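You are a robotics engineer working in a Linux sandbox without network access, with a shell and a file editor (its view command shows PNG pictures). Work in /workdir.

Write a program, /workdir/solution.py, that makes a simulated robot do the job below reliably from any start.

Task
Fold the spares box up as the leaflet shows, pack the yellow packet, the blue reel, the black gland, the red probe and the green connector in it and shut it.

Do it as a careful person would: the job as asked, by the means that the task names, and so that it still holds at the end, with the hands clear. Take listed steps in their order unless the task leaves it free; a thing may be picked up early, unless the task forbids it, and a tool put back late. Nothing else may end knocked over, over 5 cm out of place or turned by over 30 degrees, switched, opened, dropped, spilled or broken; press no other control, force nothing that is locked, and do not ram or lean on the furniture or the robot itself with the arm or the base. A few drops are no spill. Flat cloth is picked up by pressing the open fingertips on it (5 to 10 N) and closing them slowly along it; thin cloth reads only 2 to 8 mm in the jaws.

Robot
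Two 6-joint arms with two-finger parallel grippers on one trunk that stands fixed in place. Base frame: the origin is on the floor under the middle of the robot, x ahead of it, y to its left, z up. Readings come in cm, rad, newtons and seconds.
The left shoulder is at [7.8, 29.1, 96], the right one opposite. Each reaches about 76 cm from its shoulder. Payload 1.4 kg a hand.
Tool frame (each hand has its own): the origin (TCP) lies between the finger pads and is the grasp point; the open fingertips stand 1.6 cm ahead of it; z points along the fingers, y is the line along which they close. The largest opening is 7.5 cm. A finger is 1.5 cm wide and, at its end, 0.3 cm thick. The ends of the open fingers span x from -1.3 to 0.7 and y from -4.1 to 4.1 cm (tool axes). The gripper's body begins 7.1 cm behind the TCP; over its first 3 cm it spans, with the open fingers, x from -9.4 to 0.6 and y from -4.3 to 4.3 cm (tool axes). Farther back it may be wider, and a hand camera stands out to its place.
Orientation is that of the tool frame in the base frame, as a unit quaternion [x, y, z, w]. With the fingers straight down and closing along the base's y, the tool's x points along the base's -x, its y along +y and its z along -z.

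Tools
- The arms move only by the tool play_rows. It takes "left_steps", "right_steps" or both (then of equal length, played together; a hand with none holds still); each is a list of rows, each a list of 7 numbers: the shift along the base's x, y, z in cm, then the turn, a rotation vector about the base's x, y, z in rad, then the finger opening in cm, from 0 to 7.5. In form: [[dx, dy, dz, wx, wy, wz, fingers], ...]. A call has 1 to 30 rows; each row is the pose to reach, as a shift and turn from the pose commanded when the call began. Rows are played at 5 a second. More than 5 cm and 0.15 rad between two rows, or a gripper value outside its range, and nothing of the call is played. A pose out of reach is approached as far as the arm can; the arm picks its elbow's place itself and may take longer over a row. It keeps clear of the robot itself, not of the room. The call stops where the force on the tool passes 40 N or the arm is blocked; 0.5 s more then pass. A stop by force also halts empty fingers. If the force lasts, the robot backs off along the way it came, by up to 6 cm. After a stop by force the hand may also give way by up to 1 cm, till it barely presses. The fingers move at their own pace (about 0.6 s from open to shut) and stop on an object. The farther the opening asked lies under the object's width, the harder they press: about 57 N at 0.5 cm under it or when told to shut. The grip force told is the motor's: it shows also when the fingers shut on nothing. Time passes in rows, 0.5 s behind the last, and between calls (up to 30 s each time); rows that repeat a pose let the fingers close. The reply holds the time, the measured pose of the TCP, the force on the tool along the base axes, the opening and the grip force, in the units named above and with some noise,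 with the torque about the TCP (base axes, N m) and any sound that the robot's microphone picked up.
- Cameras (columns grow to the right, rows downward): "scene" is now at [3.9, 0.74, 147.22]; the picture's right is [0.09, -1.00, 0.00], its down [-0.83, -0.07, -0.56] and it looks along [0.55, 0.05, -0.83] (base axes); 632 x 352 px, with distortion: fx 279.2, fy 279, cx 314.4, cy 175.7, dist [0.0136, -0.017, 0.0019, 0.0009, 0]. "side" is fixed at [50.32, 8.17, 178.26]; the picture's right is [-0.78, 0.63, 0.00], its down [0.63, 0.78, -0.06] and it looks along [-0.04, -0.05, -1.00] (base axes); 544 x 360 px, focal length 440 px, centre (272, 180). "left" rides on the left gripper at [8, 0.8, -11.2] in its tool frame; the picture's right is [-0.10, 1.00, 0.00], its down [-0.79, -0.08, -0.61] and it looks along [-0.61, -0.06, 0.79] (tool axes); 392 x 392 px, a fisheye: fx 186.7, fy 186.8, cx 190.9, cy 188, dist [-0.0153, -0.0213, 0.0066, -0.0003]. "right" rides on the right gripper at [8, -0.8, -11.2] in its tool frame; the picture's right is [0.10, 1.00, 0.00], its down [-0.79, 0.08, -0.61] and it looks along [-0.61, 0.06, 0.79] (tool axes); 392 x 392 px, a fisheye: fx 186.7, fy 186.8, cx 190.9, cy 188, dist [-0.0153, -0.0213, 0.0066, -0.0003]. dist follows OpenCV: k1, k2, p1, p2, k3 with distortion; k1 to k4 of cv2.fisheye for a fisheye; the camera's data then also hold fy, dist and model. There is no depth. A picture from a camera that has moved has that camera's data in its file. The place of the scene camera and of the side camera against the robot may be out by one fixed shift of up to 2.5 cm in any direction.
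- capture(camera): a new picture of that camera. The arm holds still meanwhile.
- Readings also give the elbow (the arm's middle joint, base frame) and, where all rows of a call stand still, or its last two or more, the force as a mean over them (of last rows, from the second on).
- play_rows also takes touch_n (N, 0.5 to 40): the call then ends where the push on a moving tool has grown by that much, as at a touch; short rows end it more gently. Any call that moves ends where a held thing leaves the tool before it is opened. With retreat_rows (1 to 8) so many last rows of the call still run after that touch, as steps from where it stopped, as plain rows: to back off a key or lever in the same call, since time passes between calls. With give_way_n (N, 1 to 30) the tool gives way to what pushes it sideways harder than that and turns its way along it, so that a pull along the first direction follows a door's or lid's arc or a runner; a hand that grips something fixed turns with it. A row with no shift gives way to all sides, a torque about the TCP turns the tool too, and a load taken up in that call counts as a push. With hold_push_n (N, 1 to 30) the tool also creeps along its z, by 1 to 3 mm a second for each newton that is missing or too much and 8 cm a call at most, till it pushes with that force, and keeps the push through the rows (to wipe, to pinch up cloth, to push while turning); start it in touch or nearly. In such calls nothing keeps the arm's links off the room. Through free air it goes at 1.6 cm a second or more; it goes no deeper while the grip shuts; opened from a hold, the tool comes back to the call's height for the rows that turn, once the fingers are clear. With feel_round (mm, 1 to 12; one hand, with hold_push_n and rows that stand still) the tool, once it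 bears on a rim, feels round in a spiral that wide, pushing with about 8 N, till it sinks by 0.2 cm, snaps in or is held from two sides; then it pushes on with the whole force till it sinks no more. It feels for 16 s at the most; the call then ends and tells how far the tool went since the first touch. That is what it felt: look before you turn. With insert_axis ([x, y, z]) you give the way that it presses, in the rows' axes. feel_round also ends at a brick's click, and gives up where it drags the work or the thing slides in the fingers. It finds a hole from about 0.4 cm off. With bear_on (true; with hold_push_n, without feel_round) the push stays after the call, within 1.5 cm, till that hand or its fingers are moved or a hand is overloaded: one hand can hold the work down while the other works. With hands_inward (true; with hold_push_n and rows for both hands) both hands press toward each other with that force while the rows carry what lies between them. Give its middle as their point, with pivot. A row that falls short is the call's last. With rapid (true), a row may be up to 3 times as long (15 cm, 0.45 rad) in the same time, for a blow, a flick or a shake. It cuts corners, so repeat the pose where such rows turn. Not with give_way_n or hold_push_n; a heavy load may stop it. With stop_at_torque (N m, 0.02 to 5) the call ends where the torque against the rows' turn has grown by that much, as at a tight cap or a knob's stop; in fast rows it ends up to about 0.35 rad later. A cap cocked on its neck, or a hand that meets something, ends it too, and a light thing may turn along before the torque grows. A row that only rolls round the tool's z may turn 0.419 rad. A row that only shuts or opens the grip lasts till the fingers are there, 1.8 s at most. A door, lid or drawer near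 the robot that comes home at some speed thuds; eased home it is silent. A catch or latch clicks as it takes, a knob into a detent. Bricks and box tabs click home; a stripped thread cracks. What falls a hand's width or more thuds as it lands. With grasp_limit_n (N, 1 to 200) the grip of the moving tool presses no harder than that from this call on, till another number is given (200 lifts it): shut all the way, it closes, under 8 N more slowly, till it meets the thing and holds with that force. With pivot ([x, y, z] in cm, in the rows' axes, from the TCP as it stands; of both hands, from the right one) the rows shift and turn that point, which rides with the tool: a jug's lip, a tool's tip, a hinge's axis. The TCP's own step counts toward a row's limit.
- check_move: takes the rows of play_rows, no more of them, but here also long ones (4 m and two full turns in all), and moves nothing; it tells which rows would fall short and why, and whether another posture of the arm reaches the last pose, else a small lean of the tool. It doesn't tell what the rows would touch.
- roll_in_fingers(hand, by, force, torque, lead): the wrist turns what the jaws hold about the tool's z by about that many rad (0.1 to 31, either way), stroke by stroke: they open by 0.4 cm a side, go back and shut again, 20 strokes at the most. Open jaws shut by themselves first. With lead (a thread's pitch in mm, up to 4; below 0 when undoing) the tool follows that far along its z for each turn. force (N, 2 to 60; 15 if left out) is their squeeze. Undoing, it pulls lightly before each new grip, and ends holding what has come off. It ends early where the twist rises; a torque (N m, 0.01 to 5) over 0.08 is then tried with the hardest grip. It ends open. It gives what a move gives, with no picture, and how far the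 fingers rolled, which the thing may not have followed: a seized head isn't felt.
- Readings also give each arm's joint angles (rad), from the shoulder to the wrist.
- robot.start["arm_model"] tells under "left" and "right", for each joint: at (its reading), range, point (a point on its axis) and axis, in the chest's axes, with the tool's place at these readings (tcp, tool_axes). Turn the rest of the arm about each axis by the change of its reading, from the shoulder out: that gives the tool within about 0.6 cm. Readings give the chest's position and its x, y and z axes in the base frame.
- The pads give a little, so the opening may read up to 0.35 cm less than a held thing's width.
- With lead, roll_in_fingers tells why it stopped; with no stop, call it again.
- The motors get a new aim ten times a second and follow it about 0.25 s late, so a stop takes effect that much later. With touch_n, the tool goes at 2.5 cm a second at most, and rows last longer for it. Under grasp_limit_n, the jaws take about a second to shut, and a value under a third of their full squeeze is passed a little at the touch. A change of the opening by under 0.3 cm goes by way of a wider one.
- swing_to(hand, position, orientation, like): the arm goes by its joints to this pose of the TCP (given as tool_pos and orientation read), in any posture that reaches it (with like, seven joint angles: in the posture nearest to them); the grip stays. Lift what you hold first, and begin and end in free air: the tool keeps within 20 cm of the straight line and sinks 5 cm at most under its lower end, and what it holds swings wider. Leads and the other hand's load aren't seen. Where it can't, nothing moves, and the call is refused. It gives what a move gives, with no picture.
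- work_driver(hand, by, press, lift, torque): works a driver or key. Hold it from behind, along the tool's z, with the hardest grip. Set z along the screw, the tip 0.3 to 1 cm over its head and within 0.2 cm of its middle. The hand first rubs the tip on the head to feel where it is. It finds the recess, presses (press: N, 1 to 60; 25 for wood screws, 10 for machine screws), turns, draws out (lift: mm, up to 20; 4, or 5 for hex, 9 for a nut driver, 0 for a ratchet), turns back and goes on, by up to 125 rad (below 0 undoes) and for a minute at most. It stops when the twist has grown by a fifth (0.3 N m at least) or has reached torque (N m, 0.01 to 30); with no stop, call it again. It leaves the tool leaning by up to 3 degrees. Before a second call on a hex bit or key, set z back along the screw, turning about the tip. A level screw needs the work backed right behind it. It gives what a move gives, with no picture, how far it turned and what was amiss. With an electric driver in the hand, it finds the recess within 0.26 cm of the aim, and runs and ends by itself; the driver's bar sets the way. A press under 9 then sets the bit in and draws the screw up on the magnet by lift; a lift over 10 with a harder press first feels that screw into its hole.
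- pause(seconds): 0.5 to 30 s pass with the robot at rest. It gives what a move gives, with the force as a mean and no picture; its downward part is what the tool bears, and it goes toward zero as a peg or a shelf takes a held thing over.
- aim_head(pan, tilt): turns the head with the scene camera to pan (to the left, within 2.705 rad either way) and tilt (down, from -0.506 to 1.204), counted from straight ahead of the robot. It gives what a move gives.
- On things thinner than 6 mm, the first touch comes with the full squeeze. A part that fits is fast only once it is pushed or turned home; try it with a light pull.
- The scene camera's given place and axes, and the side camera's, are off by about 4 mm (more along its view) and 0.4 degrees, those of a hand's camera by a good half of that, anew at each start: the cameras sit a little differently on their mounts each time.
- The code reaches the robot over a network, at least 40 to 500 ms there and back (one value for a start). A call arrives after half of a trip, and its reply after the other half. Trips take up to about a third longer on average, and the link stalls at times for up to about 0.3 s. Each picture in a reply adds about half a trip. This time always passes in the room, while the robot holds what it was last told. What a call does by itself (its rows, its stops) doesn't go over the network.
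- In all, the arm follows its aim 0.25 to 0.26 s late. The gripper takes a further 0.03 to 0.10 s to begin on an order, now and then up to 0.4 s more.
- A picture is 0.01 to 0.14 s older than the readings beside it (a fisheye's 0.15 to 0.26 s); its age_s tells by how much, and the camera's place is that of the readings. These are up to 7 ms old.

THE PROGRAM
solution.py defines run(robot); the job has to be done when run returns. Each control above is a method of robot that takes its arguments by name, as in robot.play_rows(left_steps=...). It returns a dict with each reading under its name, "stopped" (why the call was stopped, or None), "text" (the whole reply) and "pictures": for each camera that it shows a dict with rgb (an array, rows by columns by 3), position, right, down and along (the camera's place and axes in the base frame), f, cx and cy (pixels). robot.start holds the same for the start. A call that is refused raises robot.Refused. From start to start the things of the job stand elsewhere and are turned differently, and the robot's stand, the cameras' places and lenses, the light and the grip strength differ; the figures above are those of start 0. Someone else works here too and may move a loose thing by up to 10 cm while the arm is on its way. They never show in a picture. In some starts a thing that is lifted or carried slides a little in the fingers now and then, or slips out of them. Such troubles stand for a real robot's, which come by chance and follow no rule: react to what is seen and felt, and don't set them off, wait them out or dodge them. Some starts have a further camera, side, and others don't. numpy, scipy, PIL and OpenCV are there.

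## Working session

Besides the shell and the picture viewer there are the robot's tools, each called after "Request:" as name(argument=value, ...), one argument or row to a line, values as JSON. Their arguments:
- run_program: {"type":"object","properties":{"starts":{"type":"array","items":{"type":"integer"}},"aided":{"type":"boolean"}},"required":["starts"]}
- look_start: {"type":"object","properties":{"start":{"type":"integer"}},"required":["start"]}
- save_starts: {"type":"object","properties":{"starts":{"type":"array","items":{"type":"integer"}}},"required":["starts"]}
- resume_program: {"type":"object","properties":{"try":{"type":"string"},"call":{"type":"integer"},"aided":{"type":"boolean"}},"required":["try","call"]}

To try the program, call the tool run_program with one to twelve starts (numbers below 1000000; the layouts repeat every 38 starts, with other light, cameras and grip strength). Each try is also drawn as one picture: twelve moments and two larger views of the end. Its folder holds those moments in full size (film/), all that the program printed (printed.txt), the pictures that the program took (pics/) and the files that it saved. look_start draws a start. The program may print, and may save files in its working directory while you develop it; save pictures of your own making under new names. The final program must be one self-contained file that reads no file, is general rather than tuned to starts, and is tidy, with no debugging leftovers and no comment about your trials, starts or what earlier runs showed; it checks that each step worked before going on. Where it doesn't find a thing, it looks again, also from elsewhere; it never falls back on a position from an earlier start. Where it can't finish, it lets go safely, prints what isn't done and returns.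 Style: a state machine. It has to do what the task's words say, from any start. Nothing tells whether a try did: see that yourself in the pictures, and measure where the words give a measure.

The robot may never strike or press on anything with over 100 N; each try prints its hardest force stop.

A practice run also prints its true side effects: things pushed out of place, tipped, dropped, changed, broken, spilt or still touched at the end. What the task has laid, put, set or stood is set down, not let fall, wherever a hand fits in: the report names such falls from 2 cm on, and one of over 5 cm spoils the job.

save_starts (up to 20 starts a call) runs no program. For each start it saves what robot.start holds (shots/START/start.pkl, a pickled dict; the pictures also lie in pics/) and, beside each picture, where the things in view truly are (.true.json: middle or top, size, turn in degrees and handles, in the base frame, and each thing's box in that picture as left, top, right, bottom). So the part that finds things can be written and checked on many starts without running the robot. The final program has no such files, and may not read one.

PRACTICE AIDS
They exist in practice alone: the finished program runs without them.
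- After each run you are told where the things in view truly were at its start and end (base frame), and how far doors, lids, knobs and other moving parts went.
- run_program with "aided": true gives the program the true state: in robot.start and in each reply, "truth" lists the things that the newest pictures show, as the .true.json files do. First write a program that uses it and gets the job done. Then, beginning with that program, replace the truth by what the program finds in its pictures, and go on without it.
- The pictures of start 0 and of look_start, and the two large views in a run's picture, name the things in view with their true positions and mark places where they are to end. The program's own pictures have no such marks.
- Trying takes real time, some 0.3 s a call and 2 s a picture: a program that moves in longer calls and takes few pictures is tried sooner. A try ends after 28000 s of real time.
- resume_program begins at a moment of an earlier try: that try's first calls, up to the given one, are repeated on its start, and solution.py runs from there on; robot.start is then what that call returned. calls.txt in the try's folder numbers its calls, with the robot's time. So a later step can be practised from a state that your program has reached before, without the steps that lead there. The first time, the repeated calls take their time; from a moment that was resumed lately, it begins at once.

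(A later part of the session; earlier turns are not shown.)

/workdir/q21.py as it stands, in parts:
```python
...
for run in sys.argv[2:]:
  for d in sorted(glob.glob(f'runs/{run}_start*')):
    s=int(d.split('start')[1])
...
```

Request:
run_program(
  starts=[190,191,192,193,194,195,196,197,198,199],
)

```text
start 190: the program ran to its end; ended at 1601 s after 824 calls; force stops 0; side effects: none; picture: runs/075_start190/film.png
truly, at the start (base frame, cm): spares box middle [45.8, 1.1, 72.1], turned 172.0 degrees; yellow packet middle [36.3, 29.6, 73.0], turned 146.0 degrees; spares box inside top [45.8, 1.0, 72.3], turned 172.0 degrees; blue reel middle [48.0, 29.8, 72.9], turned -139.0 degrees; black gland middle [63.4, 19.1, 73.1], turned -82.0 degrees; red probe middle [74.2, -30.2, 73.0], turned -85.0 degrees; green connector middle [64.9, -28.4, 73.0], turned -136.0 degrees; spares box right front ear middle [35.7, 12.5, 72.1], turned to -0.0 degrees (shut 90.0, open 0.0); surge arrester socket middle [42.0, -58.5, 74.3], turned -83.0 degrees; spares box wall top middle [47.7, 13.6, 72.1], turned to -0.0 degrees (shut 90.0, open 0.0); spares box front wall middle [47.2, 10.7, 72.1], turned to -0.0 degrees (shut 90.0, open 0.0); spares box inner wall middle [48.1, 16.4, 72.1], turned to -0.0 degrees (shut 90.0, open 0.0); spares box right side middle [34.2, 2.9, 72.1], turned to 0.0 degrees (shut 90.0, open 0.0); black plug-in fuse middle [40.0, -66.0, 73.1], turned -86.0 degrees; black fuse holder middle [55.0, -60.5, 75.1], turned -94.0 degrees; red plug-in fuse middle [40.0, -72.0, 73.1], turned -98.0 degrees
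truly, at the end (base frame, cm): spares box middle [40.8, 1.6, 72.1], turned 180.0 degrees; yellow packet middle [44.5, 4.4, 73.3], turned -178.0 degrees; spares box inside top [40.8, 1.4, 72.3], turned 180.0 degrees; black gland middle [37.6, -1.8, 73.4], turned -89.0 degrees; red probe middle [38.0, 4.7, 73.3], turned -89.0 degrees; green connector middle [36.9, 1.6, 73.3], turned -179.0 degrees; spares box wall top middle [40.8, 8.4, 77.3], turned to 81.7 degrees (shut 90.0, open 0.0); spares box right front ear middle [34.6, 8.5, 74.7], turned to 89.6 degrees (shut 90.0, open 0.0); spares box front wall middle [40.8, 8.8, 74.7], turned to 89.5 degrees (shut 90.0, open 0.0); spares box inner wall middle [40.8, 8.1, 74.8], turned to 97.4 degrees (shut 90.0, open 0.0); spares box lid flap middle [40.8, 7.6, 75.1], turned to 87.2 degrees (shut 90.0, open 0.0); spares box left front ear middle [47.1, 8.4, 74.7], turned to 89.6 degrees (shut 90.0, open 0.0); spares box lid middle [40.8, 0.9, 77.2], turned to 92.5 degrees (shut 90.0, open 0.0); spares box right lid wing middle [32.3, 1.2, 75.3], turned to 96.2 degrees (shut 90.0, open 0.0); spares box right side middle [31.7, 1.6, 74.7], turned to 90.0 degrees (shut 90.0, open 0.0); spares box right back ear middle [34.5, -5.2, 74.7], turned to 90.0 degrees (shut 90.0, open 0.0)
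truly, parts that move: spares box right front ear turns from 90 (shut) to 0 (open) degrees: -0 at the start, -31.5 to 171 on the way, 89.6 at the end; spares box wall top turns from 90 (shut) to 0 (open) degrees: -0 at the start, -0.1 to 98 on the way, 81.7 at the end; spares box front wall turns from 90 (shut) to 0 (open) degrees: -0 at the start, -0.2 to 90.6 on the way, 89.5 at the end; spares box inner wall turns from 90 (shut) to 0 (open) degrees: -0 at the start, -1.1 to 114.2 on the way, 97.4 at the end; spares box right side turns from 90 (shut) to 0 (open) degrees: 0 at the start, 0 to 149.4 on the way, 90 at the end; spares box lid flap turns from 90 (shut) to 0 (open) degrees: 0 at the start, 0 to 127.5 on the way, 87.2 at the end; spares box right lid wing turns from 90 (shut) to 0 (open) degrees: 0 at the start, 0 to 162.2 on the way, 96.2 at the end; spares box lid turns from 90 (shut) to 0 (open) degrees: -0 at the start, -0.2 to 92.5 on the way, 92.5 at the end

start 191: the program ran to its end; ended at 1527 s after 807 calls; force stops 1, the hardest at 40 N; side effects: none; picture: runs/075_start191/film.png
truly, at the start (base frame, cm): spares box middle [50.7, 3.8, 72.1], turned 169.0 degrees; yellow packet middle [45.0, 30.3, 73.0], turned 104.0 degrees; spares box inside top [50.6, 3.6, 72.3], turned 169.0 degrees; blue reel middle [32.6, 26.9, 72.9], turned 44.0 degrees; black gland middle [41.5, 21.1, 73.1], turned 57.0 degrees; red probe middle [42.5, -35.6, 73.0], turned -149.0 degrees; green connector middle [59.3, -34.0, 73.0], turned -146.0 degrees; spares box right front ear middle [41.1, 15.7, 72.1], turned to -0.0 degrees (shut 90.0, open 0.0); spares box right lid wing middle [36.5, -13.0, 72.1], turned to 0.0 degrees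 (shut 90.0, open 0.0); spares box right side middle [39.2, 6.1, 72.1], turned to 0.0 degrees (shut 90.0, open 0.0); spares box right back ear middle [37.3, -3.4, 72.1], turned to 0.0 degrees (shut 90.0, open 0.0); spares box wall top middle [53.1, 16.2, 72.1], turned to -0.0 degrees (shut 90.0, open 0.0); spares box front wall middle [52.6, 13.4, 72.1], turned to -0.0 degrees (shut 90.0, open 0.0); spares box inner wall middle [53.7, 19.0, 72.1], turned to -0.0 degrees (shut 90.0, open 0.0); spares box lid middle [47.0, -14.7, 72.1], turned to -0.0 degrees (shut 90.0, open 0.0); spares box lid flap middle [45.3, -23.3, 72.1], turned to 0.0 degrees (shut 90.0, open 0.0)
truly, at the end (base frame, cm): spares box middle [39.4, 0.4, 72.1], turned 177.0 degrees; yellow packet middle [43.5, 3.0, 73.3], turned -2.0 degrees; blue reel middle [42.5, -2.8, 73.2], turned -48.0 degrees; black gland middle [35.4, -2.8, 73.4], turned 86.0 degrees; red probe middle [36.9, 3.7, 73.3], turned -93.0 degrees; green connector middle [35.9, 0.6, 73.3], turned 177.0 degrees; spares box wall top middle [39.7, 7.3, 77.3], turned to 81.7 degrees (shut 90.0, open 0.0); spares box right front ear middle [33.5, 7.5, 74.7], turned to 89.6 degrees (shut 90.0, open 0.0); spares box front wall middle [39.7, 7.6, 74.7], turned to 89.5 degrees (shut 90.0, open 0.0); spares box inner wall middle [39.6, 6.9, 74.8], turned to 97.4 degrees (shut 90.0, open 0.0); spares box lid flap middle [39.6, 6.5, 75.0], turned to 86.8 degrees (shut 90.0, open 0.0); spares box left front ear middle [45.9, 7.0, 74.7], turned to 89.6 degrees (shut 90.0, open 0.0); spares box lid middle [39.3, -0.3, 77.2], turned to 93.0 degrees (shut 90.0, open 0.0); spares box right lid wing middle [30.8, 0.4, 75.3], turned to 95.5 degrees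 (shut 90.0, open 0.0); spares box right side middle [30.2, 0.8, 74.7], turned to 90.1 degrees (shut 90.0, open 0.0); spares box back wall middle [39.0, -6.8, 74.7], turned to 87.6 degrees (shut 90.0, open 0.0)
truly, parts that move: spares box right front ear turns from 90 (shut) to 0 (open) degrees: -0 at the start, -30.2 to 172 on the way, 89.6 at the end; spares box right lid wing turns from 90 (shut) to 0 (open) degrees: 0 at the start, 0 to 160.9 on the way, 95.5 at the end; spares box right side turns from 90 (shut) to 0 (open) degrees: 0 at the start, 0 to 149 on the way, 90.1 at the end; spares box right back ear turns from 90 (shut) to 0 (open) degrees: 0 at the start, -30.6 to 172 on the way, 90.1 at the end; spares box wall top turns from 90 (shut) to 0 (open) degrees: -0 at the start, -0.1 to 98.3 on the way, 81.7 at the end; spares box front wall turns from 90 (shut) to 0 (open) degrees: -0 at the start, -0.1 to 90.6 on the way, 89.5 at the end; spares box inner wall turns from 90 (shut) to 0 (open) degrees: -0 at the start, -1 to 114.6 on the way, 97.4 at the end; spares box lid turns from 90 (shut) to 0 (open) degrees: -0 at the start, -0.2 to 93 on the way, 93 at the end

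start 192: the program ran to its end; ended at 1466 s after 749 calls; force stops 0; side effects: none; picture: runs/075_start192/film.png
truly, at the start (base frame, cm): spares box middle [32.4, -1.7, 72.1], turned 174.0 degrees; yellow packet middle [46.2, 28.9, 73.0], turned -27.0 degrees; spares box inside top [32.4, -1.9, 72.3], turned 174.0 degrees; blue reel middle [53.8, 11.5, 72.9], turned -170.0 degrees; black gland middle [29.8, 33.9, 73.1], turned 108.0 degrees; red probe middle [55.3, -26.8, 73.0], turned -86.0 degrees; green connector middle [48.9, -15.2, 73.0], turned 36.0 degrees; spares box inner wall middle [33.9, 13.7, 72.1], turned to -0.0 degrees (shut 90.0, open 0.0); spares box wall top middle [33.6, 10.8, 72.1], turned to -0.0 degrees (shut 90.0, open 0.0); spares box front wall middle [33.4, 8.0, 72.1], turned to -0.0 degrees (shut 90.0, open 0.0); spares box left front ear middle [45.0, 6.8, 72.1], turned to -0.0 degrees (shut 90.0, open 0.0); spares box right front ear middle [21.7, 9.1, 72.1], turned to -0.0 degrees (shut 90.0, open 0.0); surge arrester socket middle [32.0, -58.5, 74.3], turned -83.0 degrees; spares box lid flap middle [29.7, -29.3, 72.1], turned to 0.0 degrees (shut 90.0, open 0.0); spares box left side middle [44.1, -2.9, 72.1], turned to -0.0 degrees (shut 90.0, open 0.0); black plug-in fuse middle [30.0, -66.0, 73.1], turned -86.0 degrees
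truly, at the end (base frame, cm): spares box middle [40.0, 1.3, 72.1], turned 180.0 degrees; spares box inside top [40.0, 1.2, 72.3], turned 180.0 degrees; blue reel middle [43.1, -1.4, 73.2], turned 96.0 degrees; black gland middle [36.4, -1.9, 73.4], turned 90.0 degrees; red probe middle [36.7, 4.5, 73.3], turned -88.0 degrees; green connector middle [36.2, 1.4, 73.3], turned 1.0 degrees; spares box wall top middle [40.0, 8.2, 77.3], turned to 82.5 degrees (shut 90.0, open 0.0); spares box right front ear middle [33.8, 8.2, 74.7], turned to 89.6 degrees (shut 90.0, open 0.0); spares box front wall middle [40.0, 8.5, 74.7], turned to 89.5 degrees (shut 90.0, open 0.0); spares box inner wall middle [40.0, 7.8, 74.8], turned to 96.6 degrees (shut 90.0, open 0.0); spares box lid flap middle [40.0, 7.3, 75.0], turned to 86.9 degrees (shut 90.0, open 0.0); spares box left front ear middle [46.3, 8.2, 74.7], turned to 89.6 degrees (shut 90.0, open 0.0); spares box lid middle [40.0, 0.6, 77.2], turned to 92.8 degrees (shut 90.0, open 0.0); spares box right lid wing middle [31.6, 0.9, 75.3], turned to 96.5 degrees (shut 90.0, open 0.0); spares box right side middle [30.9, 1.3, 74.7], turned to 90.2 degrees (shut 90.0, open 0.0); spares box right back ear middle [33.8, -5.5, 74.7], turned to 90.0 degrees (shut 90.0, open 0.0)
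truly, parts that move: spares box inner wall turns from 90 (shut) to 0 (open) degrees: -0 at the start, -1 to 113.8 on the way, 96.6 at the end; spares box wall top turns from 90 (shut) to 0 (open) degrees: -0 at the start, -0.1 to 98.2 on the way, 82.5 at the end; spares box front wall turns from 90 (shut) to 0 (open) degrees: -0 at the start, -0.1 to 90.6 on the way, 89.5 at the end; spares box left front ear turns from 90 (shut) to 0 (open) degrees: -0 at the start, -24.8 to 172 on the way, 89.6 at the end; spares box right front ear turns from 90 (shut) to 0 (open) degrees: -0 at the start, -32.4 to 171.3 on the way, 89.6 at the end; spares box lid flap turns from 90 (shut) to 0 (open) degrees: 0 at the start, 0 to 126 on the way, 86.9 at the end; spares box left side turns from 90 (shut) to 0 (open) degrees: -0 at the start, -0 to 147 on the way, 90.2 at the end; spares box lid turns from 90 (shut) to 0 (open) degrees: -0 at the start, -0.3 to 92.8 on the way, 92.8 at the end

start 193: the program ran to its end; ended at 1575 s after 724 calls; force stops 1, the hardest at 40 N; side effects: none; picture: runs/075_start193/film.png
truly, at the start (base frame, cm): spares box middle [47.5, -8.0, 72.1], turned 172.0 degrees; yellow packet middle [48.1, 21.7, 73.0], turned 170.0 degrees; spares box inside top [47.5, -8.1, 72.3], turned 172.0 degrees; blue reel middle [67.6, 25.9, 72.9], turned 129.0 degrees; black gland middle [38.8, 31.0, 73.1], turned 31.0 degrees; red probe middle [49.3, -44.8, 73.0], turned 78.0 degrees; green connector middle [64.2, -25.7, 73.0], turned 59.0 degrees; surge arrester socket middle [42.0, -63.5, 74.3], turned -83.0 degrees; black plug-in fuse middle [40.0, -71.0, 73.1], turned -86.0 degrees; spares box lid flap middle [43.6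, -35.4, 72.1], turned to 0.0 degrees (shut 90.0, open 0.0); red plug-in fuse middle [40.0, -77.0, 73.1], turned -98.0 degrees; black fuse holder middle [55.0, -65.5, 75.1], turned -94.0 degrees; red fuse holder middle [55.0, -71.5, 75.1], turned -85.0 degrees; spares box right lid wing middle [34.3, -25.5, 72.1], turned to 0.0 degrees (shut 90.0, open 0.0); spares box lid middle [44.8, -26.7, 72.1], turned to 0.0 degrees (shut 90.0, open 0.0); spares box left lid wing middle [55.3, -28.5, 72.1], turned to 0.0 degrees (shut 90.0, open 0.0)
truly, at the end (base frame, cm): spares box middle [41.2, 1.7, 72.1], turned -179.0 degrees; yellow packet middle [45.0, 4.7, 73.3], turned 180.0 degrees; spares box inside top [41.2, 1.6, 72.3], turned -179.0 degrees; blue reel middle [44.1, -2.0, 73.2], turned 48.0 degrees; black gland middle [37.7, -1.8, 73.4], turned 93.0 degrees; red probe middle [37.5, 5.0, 73.3], turned 92.0 degrees; green connector middle [37.8, 1.9, 73.3], turned 2.0 degrees; spares box wall top middle [41.0, 8.6, 77.3], turned to 81.9 degrees (shut 90.0, open 0.0); spares box right front ear middle [34.8, 8.4, 74.7], turned to 89.6 degrees (shut 90.0, open 0.0); spares box front wall middle [41.0, 8.9, 74.7], turned to 89.5 degrees (shut 90.0, open 0.0); spares box inner wall middle [41.0, 8.2, 74.8], turned to 97.2 degrees (shut 90.0, open 0.0); spares box lid flap middle [41.0, 7.8, 75.0], turned to 86.9 degrees (shut 90.0, open 0.0); spares box left front ear middle [47.2, 8.7, 74.7], turned to 89.6 degrees (shut 90.0, open 0.0); spares box lid middle [41.2, 1.0, 77.2], turned to 92.9 degrees (shut 90.0, open 0.0); spares box right lid wing middle [32.7, 1.1, 75.3], turned to 95.8 degrees (shut 90.0, open 0.0); spares box right side middle [32.0, 1.5, 74.7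], turned to 89.7 degrees (shut 90.0, open 0.0)
truly, parts that move: spares box lid flap turns from 90 (shut) to 0 (open) degrees: 0 at the start, 0 to 125.2 on the way, 86.9 at the end; spares box right lid wing turns from 90 (shut) to 0 (open) degrees: 0 at the start, 0 to 161.4 on the way, 95.8 at the end; spares box lid turns from 90 (shut) to 0 (open) degrees: 0 at the start, -0.3 to 92.9 on the way, 92.9 at the end; spares box left lid wing turns from 90 (shut) to 0 (open) degrees: 0 at the start, 0 to 172 on the way, 102.9 at the end; spares box right back ear turns from 90 (shut) to 0 (open) degrees: 0 at the start, -31 to 172 on the way, 90.1 at the end; spares box right front ear turns from 90 (shut) to 0 (open) degrees: -0 at the start, -30.6 to 171.7 on the way, 89.6 at the end; spares box right side turns from 90 (shut) to 0 (open) degrees: 0 at the start, 0 to 149.1 on the way, 89.7 at the end; spares box front wall turns from 90 (shut) to 0 (open) degrees: -0 at the start, -0.1 to 90.5 on the way, 89.5 at the end

start 194: the program ran to its end; ended at 1658 s after 835 calls; force stops 0; side effects: none; picture: runs/075_start194/film.png
truly, at the start (base frame, cm): spares box middle [45.5, 9.5, 72.1], turned 178.0 degrees; yellow packet middle [31.2, 33.9, 73.0], turned -114.0 degrees; spares box inside top [45.5, 9.3, 72.3], turned 178.0 degrees; blue reel middle [38.8, 44.4, 72.9], turned 144.0 degrees; black gland middle [27.7, 24.5, 73.1], turned 121.0 degrees; red probe middle [30.0, -19.5, 73.0], turned 112.0 degrees; green connector middle [55.5, -29.2, 73.0], turned -83.0 degrees; spares box right back ear middle [33.4, 0.3, 72.1], turned to 0.0 degrees (shut 90.0, open 0.0); spares box right lid wing middle [34.1, -9.3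, 72.1], turned to 0.0 degrees (shut 90.0, open 0.0); spares box right front ear middle [34.2, 19.7, 72.1], turned to -0.0 degrees (shut 90.0, open 0.0); spares box inner wall middle [46.2, 25.0, 72.1], turned to -0.0 degrees (shut 90.0, open 0.0); spares box right side middle [33.8, 10.0, 72.1], turned to 0.0 degrees (shut 90.0, open 0.0); spares box wall top middle [46.1, 22.1, 72.1], turned to -0.0 degrees (shut 90.0, open 0.0); spares box front wall middle [45.9, 19.2, 72.1], turned to -0.0 degrees (shut 90.0, open 0.0); spares box lid middle [44.7, -9.4, 72.1], turned to -0.0 degrees (shut 90.0, open 0.0); spares box back wall middle [45.1, -0.2, 72.1], turned to -0.0 degrees (shut 90.0, open 0.0)
truly, at the end (base frame, cm): spares box middle [39.8, 0.2, 72.1], turned 180.0 degrees; yellow packet middle [43.7, 2.7, 73.3], turned -180.0 degrees; spares box inside top [39.8, 0.1, 72.3], turned 180.0 degrees; black gland middle [36.4, -3.4, 73.4], turned 94.0 degrees; green connector middle [36.3, -0.1, 73.3], turned 180.0 degrees; spares box wall top middle [39.8, 7.1, 77.3], turned to 83.4 degrees (shut 90.0, open 0.0); spares box right front ear middle [33.6, 7.1, 74.7], turned to 89.6 degrees (shut 90.0, open 0.0); spares box front wall middle [39.8, 7.4, 74.7], turned to 89.5 degrees (shut 90.0, open 0.0); spares box inner wall middle [39.8, 6.7, 74.8], turned to 95.8 degrees (shut 90.0, open 0.0); spares box lid flap middle [39.8, 6.2, 75.1], turned to 87.0 degrees (shut 90.0, open 0.0); surge arrester socket middle [37.0, -48.5, 74.3], turned -83.0 degrees; spares box left front ear middle [46.1, 7.0, 74.7], turned to 89.6 degrees (shut 90.0, open 0.0); spares box lid middle [39.8, -0.5, 77.2], turned to 92.7 degrees (shut 90.0, open 0.0); spares box right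 side middle [30.7, 0.3, 74.7], turned to 90.1 degrees (shut 90.0, open 0.0); spares box right back ear middle [33.5, -6.6, 74.7], turned to 90.0 degrees (shut 90.0, open 0.0); spares box back wall middle [39.8, -7.0, 74.7], turned to 87.6 degrees (shut 90.0, open 0.0)
truly, parts that move: spares box right back ear turns from 90 (shut) to 0 (open) degrees: 0 at the start, -28.9 to 172 on the way, 90 at the end; spares box right lid wing turns from 90 (shut) to 0 (open) degrees: 0 at the start, 0 to 159.6 on the way, 94.8 at the end; spares box right front ear turns from 90 (shut) to 0 (open) degrees: -0 at the start, -28.5 to 172 on the way, 89.6 at the end; spares box inner wall turns from 90 (shut) to 0 (open) degrees: -0 at the start, -1.2 to 111.3 on the way, 95.8 at the end; spares box right side turns from 90 (shut) to 0 (open) degrees: 0 at the start, 0 to 148.6 on the way, 90.1 at the end; spares box wall top turns from 90 (shut) to 0 (open) degrees: -0 at the start, -0.1 to 98.1 on the way, 83.4 at the end; spares box front wall turns from 90 (shut) to 0 (open) degrees: -0 at the start, -0.2 to 90.7 on the way, 89.5 at the end; spares box lid turns from 90 (shut) to 0 (open) degrees: -0 at the start, -0.3 to 92.7 on the way, 92.7 at the end

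start 195: the program ran to its end; ended at 2327 s after 1068 calls; force stops 1, the hardest at 40 N; side effects: none; picture: runs/075_start195/film.png
truly, at the start (base frame, cm): spares box middle [50.6, 13.8, 72.1], turned -163.0 degrees; yellow packet middle [39.4, 38.5, 73.0], turned 49.0 degrees; spares box inside top [50.6, 13.7, 72.3], turned -163.0 degrees; blue reel middle [62.8, 36.3, 72.9], turned 166.0 degrees; black gland middle [49.1, 39.6, 73.1], turned 152.0 degrees; red probe middle [69.8, -17.1, 73.0], turned -120.0 degrees; green connector middle [63.1, -26.0, 73.0], turned 92.0 degrees; surge arrester socket middle [42.0, -48.5, 74.3], turned -83.0 degrees; spares box right front ear middle [36.5, 19.7, 72.1], turned to -0.0 degrees (shut 90.0, open 0.0); black plug-in fuse middle [40.0, -56.0, 73.1], turned -86.0 degrees; spares box inner wall middle [46.1, 28.6, 72.1], turned to -0.0 degrees (shut 90.0, open 0.0); spares box wall top middle [46.9, 25.9, 72.1], turned to -0.0 degrees (shut 90.0, open 0.0); spares box right side middle [39.4, 10.4, 72.1], turned to 0.0 degrees (shut 90.0, open 0.0); spares box front wall middle [47.7, 23.1, 72.1], turned to -0.0 degrees (shut 90.0, open 0.0); red plug-in fuse middle [40.0, -62.0, 73.1], turned -98.0 degrees; black fuse holder middle [55.0, -50.5, 75.1], turned -94.0 degrees
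truly, at the end (base frame, cm): spares box middle [40.8, -0.1, 72.1], turned 178.0 degrees; spares box inside top [40.8, -0.3, 72.3], turned 178.0 degrees; blue reel middle [44.0, -3.0, 73.2], turned 74.0 degrees; black gland middle [37.4, -4.2, 73.4], turned 100.0 degrees; red probe middle [38.7, 3.3, 73.9], turned -90.0 degrees; green connector middle [37.5, -0.4, 73.3], turned -3.0 degrees; spares box wall top middle [41.0, 6.7, 77.3], turned to 88.2 degrees (shut 90.0, open 0.0); spares box right front ear middle [34.8, 6.9, 74.7], turned to 89.6 degrees (shut 90.0, open 0.0); spares box front wall middle [41.0, 7.1, 74.7], turned to 89.4 degrees (shut 90.0, open 0.0); spares box inner wall middle [41.0, 6.3, 74.8], turned to 91.0 degrees (shut 90.0, open 0.0); spares box lid flap middle [41.0, 5.9, 75.0], turned to 86.8 degrees (shut 90.0, open 0.0); surge arrester socket middle [42.0, -48.5, 74.3], turned -83.0 degrees; spares box left front ear middle [47.3, 6.5, 74.7], turned to 89.6 degrees (shut 90.0, open 0.0); spares box lid middle [40.8, -0.8, 77.2], turned to 93.0 degrees (shut 90.0, open 0.0); spares box right lid wing middle [32.1, -0.3, 75.2], turned to 90.1 degrees (shut 90.0, open 0.0); spares box right side middle [31.7, 0.1, 74.7], turned to 89.7 degrees (shut 90.0, open 0.0)
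truly, parts that move: spares box right front ear turns from 90 (shut) to 0 (open) degrees: -0 at the start, -30 to 170.9 on the way, 89.6 at the end; spares box inner wall turns from 90 (shut) to 0 (open) degrees: -0 at the start, -1.3 to 114.1 on the way, 91 at the end; spares box wall top turns from 90 (shut) to 0 (open) degrees: -0 at the start, -0.1 to 97.2 on the way, 88.2 at the end; spares box right side turns from 90 (shut) to 0 (open) degrees: 0 at the start, 0 to 149 on the way, 89.7 at the end; spares box front wall turns from 90 (shut) to 0 (open) degrees: -0 at the start, -0.7 to 90.7 on the way, 89.4 at the end; spares box back wall turns from 90 (shut) to 0 (open) degrees: -0 at the start, -1.2 to 90.6 on the way, 87.7 at the end; spares box right back ear turns from 90 (shut) to 0 (open) degrees: 0 at the start, -30.4 to 172 on the way, 90.7 at the end; spares box left front ear turns from 90 (shut) to 0 (open) degrees: -0 at the start, -31.2 to 172 on the way, 89.6 at the end

start 196: the program ran to its end; ended at 1829 s after 861 calls; force stops 0; side effects: none; picture: runs/075_start196/film.png
truly, at the start (base frame, cm): spares box middle [48.1, -3.0, 72.1], turned -169.0 degrees; yellow packet middle [51.2, 31.9, 73.0], turned 78.0 degrees; spares box inside top [48.1, -3.1, 72.3], turned -169.0 degrees; blue reel middle [40.8, 26.0, 72.9], turned -54.0 degrees; black gland middle [59.1, 17.4, 73.1], turned 92.0 degrees; red probe middle [37.5, -40.7, 73.0], turned 103.0 degrees; green connector middle [41.6, -33.5, 73.0], turned -44.0 degrees; spares box right back ear middle [38.5, -14.7, 72.1], turned to 0.0 degrees (shut 90.0, open 0.0); spares box right lid wing middle [41.3, -23.9, 72.1], turned to 0.0 degrees (shut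 90.0, open 0.0); spares box right side middle [36.6, -5.2, 72.1], turned to 0.0 degrees (shut 90.0, open 0.0); spares box back wall middle [49.9, -12.5, 72.1], turned to -0.0 degrees (shut 90.0, open 0.0); spares box lid middle [51.7, -21.6, 72.1], turned to -0.0 degrees (shut 90.0, open 0.0); spares box lid flap middle [53.4, -30.1, 72.1], turned to 0.0 degrees (shut 90.0, open 0.0); spares box right front ear middle [34.7, 4.3, 72.1], turned to -0.0 degrees (shut 90.0, open 0.0); spares box left lid wing middle [62.2, -19.8, 72.1], turned to 0.0 degrees (shut 90.0, open 0.0); spares box front wall middle [46.2, 6.6, 72.1], turned to -0.0 degrees (shut 90.0, open 0.0)
truly, at the end (base frame, cm): spares box middle [40.7, 1.1, 72.1], turned -179.0 degrees; yellow packet middle [44.6, 3.7, 73.3], turned 0.0 degrees; spares box inside top [40.7, 0.9, 72.3], turned -179.0 degrees; blue reel middle [43.7, -2.4, 73.2], turned -141.0 degrees; black gland middle [37.0, -2.5, 73.4], turned 91.0 degrees; red probe middle [37.0, 4.2, 73.3], turned 90.0 degrees; green connector middle [37.0, 1.0, 73.3], turned 0.0 degrees; spares box wall top middle [40.6, 7.9, 77.3], turned to 81.4 degrees (shut 90.0, open 0.0); spares box right front ear middle [34.4, 7.9, 74.7], turned to 89.6 degrees (shut 90.0, open 0.0); spares box front wall middle [40.6, 8.3, 74.7], turned to 89.5 degrees (shut 90.0, open 0.0); spares box inner wall middle [40.6, 7.6, 74.8], turned to 97.7 degrees (shut 90.0, open 0.0); spares box lid flap middle [40.6, 7.1, 75.2], turned to 87.4 degrees (shut 90.0, open 0.0); spares box left front ear middle [46.8, 8.0, 74.7], turned to 89.6 degrees (shut 90.0, open 0.0); spares box lid middle [40.7, 0.4, 77.3], turned to 92.3 degrees (shut 90.0, open 0.0); spares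 box right lid wing middle [32.1, 0.6, 75.3], turned to 93.8 degrees (shut 90.0, open 0.0); spares box right side middle [31.5, 1.0, 74.7], turned to 90.1 degrees (shut 90.0, open 0.0)
truly, parts that move: spares box right back ear turns from 90 (shut) to 0 (open) degrees: 0 at the start, -30 to 172 on the way, 90.1 at the end; spares box right lid wing turns from 90 (shut) to 0 (open) degrees: 0 at the start, 0 to 158.5 on the way, 93.8 at the end; spares box right side turns from 90 (shut) to 0 (open) degrees: 0 at the start, 0 to 148.9 on the way, 90.1 at the end; spares box back wall turns from 90 (shut) to 0 (open) degrees: -0 at the start, -0.2 to 90.6 on the way, 87.6 at the end; spares box lid turns from 90 (shut) to 0 (open) degrees: -0 at the start, -0.2 to 92.4 on the way, 92.3 at the end; spares box lid flap turns from 90 (shut) to 0 (open) degrees: 0 at the start, 0 to 128.7 on the way, 87.4 at the end; spares box right front ear turns from 90 (shut) to 0 (open) degrees: -0 at the start, -29.5 to 170.8 on the way, 89.6 at the end; spares box left lid wing turns from 90 (shut) to 0 (open) degrees: 0 at the start, 0 to 172 on the way, 102.8 at the end

start 197: the program ran to its end; ended at 1742 s after 915 calls; force stops 0; side effects: none; picture: runs/075_start197/film.png
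truly, at the start (base frame, cm): spares box middle [38.3, -11.1, 72.1], turned -170.0 degrees; yellow packet middle [68.2, 8.4, 73.0], turned -80.0 degrees; spares box inside top [38.4, -11.3, 72.3], turned -170.0 degrees; blue reel middle [54.6, 14.9, 72.9], turned -136.0 degrees; black gland middle [35.8, 20.6, 73.1], turned 72.0 degrees; red probe middle [28.6, -44.2, 73.0], turned 71.0 degrees; green connector middle [22.9, -24.7, 73.0], turned -74.0 degrees; spares box right back ear middle [28.5, -22.7, 72.1], turned to 0.0 degrees (shut 90.0, open 0.0); spares box back wall middle [40.0, -20.7, 72.1], turned to -0.0 degrees (shut 90.0, open 0.0); spares box right lid wing middle [31.2, -31.9, 72.1], turned to 0.0 degrees (shut 90.0, open 0.0); spares box right side middle [26.8, -13.1, 72.1], turned to 0.0 degrees (shut 90.0, open 0.0); spares box lid middle [41.6, -29.8, 72.1], turned to -0.0 degrees (shut 90.0, open 0.0); spares box left back ear middle [51.5, -18.6, 72.1], turned to 0.0 degrees (shut 90.0, open 0.0); spares box lid flap middle [43.1, -38.4, 72.1], turned to 0.0 degrees (shut 90.0, open 0.0); spares box right front ear middle [25.1, -3.5, 72.1], turned to -0.0 degrees (shut 90.0, open 0.0); spares box left lid wing middle [52.1, -28.2, 72.1], turned to 0.0 degrees (shut 90.0, open 0.0)
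truly, at the end (base frame, cm): spares box middle [38.3, -0.2, 72.1], turned 177.0 degrees; yellow packet middle [42.5, 2.2, 73.3], turned -3.0 degrees; spares box inside top [38.2, -0.4, 72.3], turned 177.0 degrees; blue reel middle [41.2, -3.3, 73.2], turned 38.0 degrees; black gland middle [34.3, -3.3, 73.4], turned 89.0 degrees; red probe middle [34.7, 3.1, 73.3], turned 87.0 degrees; green connector middle [34.4, 0.1, 73.3], turned -3.0 degrees; spares box wall top middle [38.6, 6.7, 77.3], turned to 82.9 degrees (shut 90.0, open 0.0); spares box right front ear middle [32.4, 7.0, 74.7], turned to 89.6 degrees (shut 90.0, open 0.0); spares box front wall middle [38.6, 7.0, 74.7], turned to 89.5 degrees (shut 90.0, open 0.0); spares box inner wall middle [38.6, 6.3, 74.8], turned to 96.2 degrees (shut 90.0, open 0.0); spares box lid flap middle [38.6, 5.8, 75.1], turned to 87.1 degrees (shut 90.0, open 0.0); spares box left front ear middle [44.8, 6.3, 74.7], turned to 89.6 degrees (shut 90.0, open 0.0); spares box right lid wing middle [29.7, -0.1, 75.3], turned to 95.9 degrees (shut 90.0, open 0.0); spares box lid middle [38.2, -0.9, 77.2], turned to 92.6 degrees (shut 90.0, open 0.0); spares box right side middle [29.1, 0.3, 74.7], turned to 89.9 degrees (shut 90.0, open 0.0)
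truly, parts that move: spares box right back ear turns from 90 (shut) to 0 (open) degrees: 0 at the start, -33.3 to 172 on the way, 89.9 at the end; spares box back wall turns from 90 (shut) to 0 (open) degrees: -0 at the start, -0.3 to 90.6 on the way, 87.6 at the end; spares box right lid wing turns from 90 (shut) to 0 (open) degrees: 0 at the start, 0 to 161.3 on the way, 95.9 at the end; spares box right side turns from 90 (shut) to 0 (open) degrees: 0 at the start, 0 to 149.7 on the way, 89.9 at the end; spares box lid turns from 90 (shut) to 0 (open) degrees: -0 at the start, -0.3 to 92.6 on the way, 92.6 at the end; spares box left back ear turns from 90 (shut) to 0 (open) degrees: 0 at the start, -21.2 to 172 on the way, 90.1 at the end; spares box lid flap turns from 90 (shut) to 0 (open) degrees: 0 at the start, 0 to 122.5 on the way, 87.1 at the end; spares box right front ear turns from 90 (shut) to 0 (open) degrees: -0 at the start, -32.8 to 172 on the way, 89.6 at the end

start 198: the program ran to its end; ended at 1356 s after 700 calls; force stops 0; side effects: none; picture: runs/075_start198/film.png
truly, at the start (base frame, cm): spares box middle [41.8, 4.4, 72.1], turned -180.0 degrees; yellow packet middle [47.1, 36.8, 73.0], turned 84.0 degrees; spares box inside top [41.8, 4.2, 72.3], turned -180.0 degrees; blue reel middle [33.4, 32.9, 72.9], turned -68.0 degrees; black gland middle [50.4, 28.5, 73.1], turned -135.0 degrees; red probe middle [30.3, -30.6, 73.0], turned -96.0 degrees; green connector middle [41.1, -34.4, 73.0], turned 18.0 degrees; spares box right back ear middle [30.1, -5.4, 72.1], turned to 0.0 degrees (shut 90.0, open 0.0); spares box right lid wing middle [31.2, -14.9, 72.1], turned to 0.0 degrees (shut 90.0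, open 0.0); spares box back wall middle [41.8, -5.4, 72.1], turned to -0.0 degrees (shut 90.0, open 0.0); spares box lid middle [41.9, -14.6, 72.1], turned to -0.0 degrees (shut 90.0, open 0.0); spares box right side middle [30.0, 4.3, 72.1], turned to 0.0 degrees (shut 90.0, open 0.0); spares box lid flap middle [41.9, -23.3, 72.1], turned to 0.0 degrees (shut 90.0, open 0.0); spares box left lid wing middle [52.5, -14.8, 72.1], turned to 0.0 degrees (shut 90.0, open 0.0); spares box left back ear middle [53.5, -5.2, 72.1], turned to 0.0 degrees (shut 90.0, open 0.0); spares box right front ear middle [30.0, 14.1, 72.1], turned to -0.0 degrees (shut 90.0, open 0.0)
truly, at the end (base frame, cm): spares box middle [38.9, 1.7, 72.1], turned -179.0 degrees; yellow packet middle [42.9, 4.3, 73.3], turned 1.0 degrees; spares box inside top [38.9, 1.5, 72.3], turned -179.0 degrees; blue reel middle [42.0, -1.8, 73.2], turned -160.0 degrees; black gland middle [35.3, -1.8, 73.4], turned -88.0 degrees; red probe middle [35.6, 4.7, 73.3], turned -89.0 degrees; green connector middle [35.1, 1.5, 73.3], turned 1.0 degrees; spares box wall top middle [38.7, 8.6, 77.3], turned to 83.0 degrees (shut 90.0, open 0.0); spares box right front ear middle [32.5, 8.4, 74.7], turned to 89.6 degrees (shut 90.0, open 0.0); spares box front wall middle [38.7, 8.9, 74.7], turned to 89.5 degrees (shut 90.0, open 0.0); spares box inner wall middle [38.7, 8.2, 74.8], turned to 96.1 degrees (shut 90.0, open 0.0); spares box lid flap middle [38.7, 7.7, 74.9], turned to 86.5 degrees (shut 90.0, open 0.0); spares box left front ear middle [44.9, 8.7, 74.7], turned to 89.6 degrees (shut 90.0, open 0.0); spares box lid middle [38.9, 1.0, 77.1], turned to 93.3 degrees (shut 90.0, open 0.0); spares box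 right lid wing middle [30.4, 1.1, 75.2], turned to 96.4 degrees (shut 90.0, open 0.0); spares box right side middle [29.7, 1.5, 74.7], turned to 90.2 degrees (shut 90.0, open 0.0)
truly, parts that move: spares box right back ear turns from 90 (shut) to 0 (open) degrees: 0 at the start, -33.8 to 172 on the way, 90 at the end; spares box right lid wing turns from 90 (shut) to 0 (open) degrees: 0 at the start, 0 to 162.5 on the way, 96.4 at the end; spares box back wall turns from 90 (shut) to 0 (open) degrees: -0 at the start, -0.2 to 90.6 on the way, 87.7 at the end; spares box lid turns from 90 (shut) to 0 (open) degrees: -0 at the start, -0.3 to 93.3 on the way, 93.3 at the end; spares box right side turns from 90 (shut) to 0 (open) degrees: 0 at the start, 0 to 149.9 on the way, 90.2 at the end; spares box lid flap turns from 90 (shut) to 0 (open) degrees: 0 at the start, 0 to 124.5 on the way, 86.5 at the end; spares box left lid wing turns from 90 (shut) to 0 (open) degrees: 0 at the start, 0 to 172 on the way, 102.8 at the end; spares box left back ear turns from 90 (shut) to 0 (open) degrees: 0 at the start, -25.7 to 172 on the way, 90.1 at the end

start 199: the program ran to its end; ended at 1714 s after 862 calls; force stops 0; side effects: none; picture: runs/075_start199/film.png
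truly, at the start (base frame, cm): spares box middle [49.0, 10.4, 72.1], turned -175.0 degrees; yellow packet middle [58.5, 35.2, 73.0], turned 157.0 degrees; spares box inside top [49.0, 10.2, 72.3], turned -175.0 degrees; blue reel middle [48.7, 37.1, 72.9], turned -30.0 degrees; black gland middle [39.0, 34.2, 73.1], turned 119.0 degrees; red probe middle [31.3, 2.1, 73.0], turned -2.0 degrees; green connector middle [46.6, -25.9, 73.0], turned 1.0 degrees; spares box right back ear middle [38.2, -0.3, 72.1], turned to 0.0 degrees (shut 90.0, open 0.0); spares box inner wall middle [47.6, 25.8, 72.1], turned to -0.0 degrees (shut 90.0, open 0.0); spares box wall top middle [47.9, 23.0, 72.1], turned to -0.0 degrees (shut 90.0, open 0.0); spares box right side middle [37.3, 9.3, 72.1], turned to 0.0 degrees (shut 90.0, open 0.0); spares box right front ear middle [36.5, 19.1, 72.1], turned to -0.0 degrees (shut 90.0, open 0.0); spares box front wall middle [48.1, 20.1, 72.1], turned to -0.0 degrees (shut 90.0, open 0.0); spares box right lid wing middle [40.1, -9.7, 72.1], turned to 0.0 degrees (shut 90.0, open 0.0); spares box back wall middle [49.9, 0.7, 72.1], turned to -0.0 degrees (shut 90.0, open 0.0); spares box left front ear middle [59.8, 21.2, 72.1], turned to -0.0 degrees (shut 90.0, open 0.0)
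truly, at the end (base frame, cm): spares box middle [40.3, 0.7, 72.1], turned 179.0 degrees; yellow packet middle [44.7, 3.4, 73.3], turned -180.0 degrees; blue reel middle [43.5, -2.2, 73.2], turned -119.0 degrees; black gland middle [36.7, -3.0, 73.4], turned 93.0 degrees; red probe middle [36.9, 3.9, 73.3], turned 89.0 degrees; green connector middle [36.0, 0.4, 73.3], turned -1.0 degrees; spares box wall top middle [40.4, 7.5, 77.3], turned to 81.8 degrees (shut 90.0, open 0.0); spares box right front ear middle [34.2, 7.6, 74.7], turned to 89.6 degrees (shut 90.0, open 0.0); spares box front wall middle [40.4, 7.9, 74.7], turned to 89.5 degrees (shut 90.0, open 0.0); spares box inner wall middle [40.4, 7.2, 74.8], turned to 97.3 degrees (shut 90.0, open 0.0); spares box lid flap middle [40.4, 6.7, 75.2], turned to 87.3 degrees (shut 90.0, open 0.0); spares box left front ear middle [46.6, 7.5, 74.7], turned to 89.6 degrees (shut 90.0, open 0.0); surge arrester socket middle [37.0, -48.5, 74.3], turned -83.0 degrees; spares box lid middle [40.3, 0.0, 77.3], turned to 92.3 degrees (shut 90.0, open 0.0); spares box right lid wing middle [31.6, 0.4, 75.3], turned to 90.9 degrees (shut 90.0, open 0.0); spares box right side middle [31.2, 0.8, 74.7], turned to 90.0 degrees (shut 90.0, open 0.0)
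truly, parts that move: spares box right back ear turns from 90 (shut) to 0 (open) degrees: 0 at the start, -34.8 to 172 on the way, 89.9 at the end; spares box inner wall turns from 90 (shut) to 0 (open) degrees: -0 at the start, -1.3 to 113.4 on the way, 97.3 at the end; spares box wall top turns from 90 (shut) to 0 (open) degrees: -0 at the start, -0.1 to 98.1 on the way, 81.8 at the end; spares box right side turns from 90 (shut) to 0 (open) degrees: 0 at the start, 0 to 150.4 on the way, 90 at the end; spares box right front ear turns from 90 (shut) to 0 (open) degrees: -0 at the start, -34.4 to 172 on the way, 89.6 at the end; spares box front wall turns from 90 (shut) to 0 (open) degrees: -0 at the start, -0.2 to 90.6 on the way, 89.5 at the end; spares box right lid wing turns from 90 (shut) to 0 (open) degrees: 0 at the start, 0 to 158.5 on the way, 90.9 at the end; spares box back wall turns from 90 (shut) to 0 (open) degrees: -0 at the start, -0.3 to 90.5 on the way, 87.5 at the end
```

```bash
cd /workdir; wc -c runs/075_*/printed.txt | head -12; ls runs/075_start195/ ; ls runs/075_start195/pics | tail -16 | tr '\n' ' '
cat > chk.py <<'E'
import sys,glob,cv2,numpy as np
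run=sys.argv[1]; tiles=[]
for d in sorted(glob.glob(f'runs/{run}_start*')):
    sc=sorted(glob.glob(d+'/pics/*scene.png'),key=lambda p:int(p.split('/')[-1].split('_')[0]))
    le=sorted(glob.glob(d+'/pics/*left.png'),key=lambda p:int(p.split('/')[-1].split('_')[0]))
    a=[cv2.resize(cv2.imread(p)[110:250,240:410],None,fx=1.9,fy=1.9,interpolation=cv2.INTER_CUBIC) for p in sc[-2:]]
    a.append(cv2.resize(cv2.imread(le[-1])[40:200,110:280],(a[0].shape[1],a[0].shape[0]),interpolation=cv2.INTER_CUBIC))
    t=np.hstack(a); cv2.putText(t,d.split('start')[1],(4,22),0,0.8,(0,0,255),2); tiles.append(t)
if len(tiles)%2: tiles.append(tiles[0]*0)
cv2.imwrite(f'v/chk_{run}.png',np.vstack([np.hstack(tiles[i:i+2]) for i in range(0,len(tiles),2)]))
E
python3 chk.py 075
```

```text
0 runs/075_start190/printed.txt
0 runs/075_start191/printed.txt
0 runs/075_start192/printed.txt
0 runs/075_start193/printed.txt
0 runs/075_start194/printed.txt
0 runs/075_start195/printed.txt
0 runs/075_start196/printed.txt
0 runs/075_start197/printed.txt
0 runs/075_start198/printed.txt
0 runs/075_start199/printed.txt
0 total
calls.txt
film
film.png
pics
printed.txt
solution.py
972_left.json 972_left.png 973_right.json 973_right.png 976_left.json 976_left.png 990_left.json 990_left.png 992_scene.json 992_scene.png 993_left.json 993_left.png 994_right.json 994_right.png 997_left.json 997_left.png 
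```

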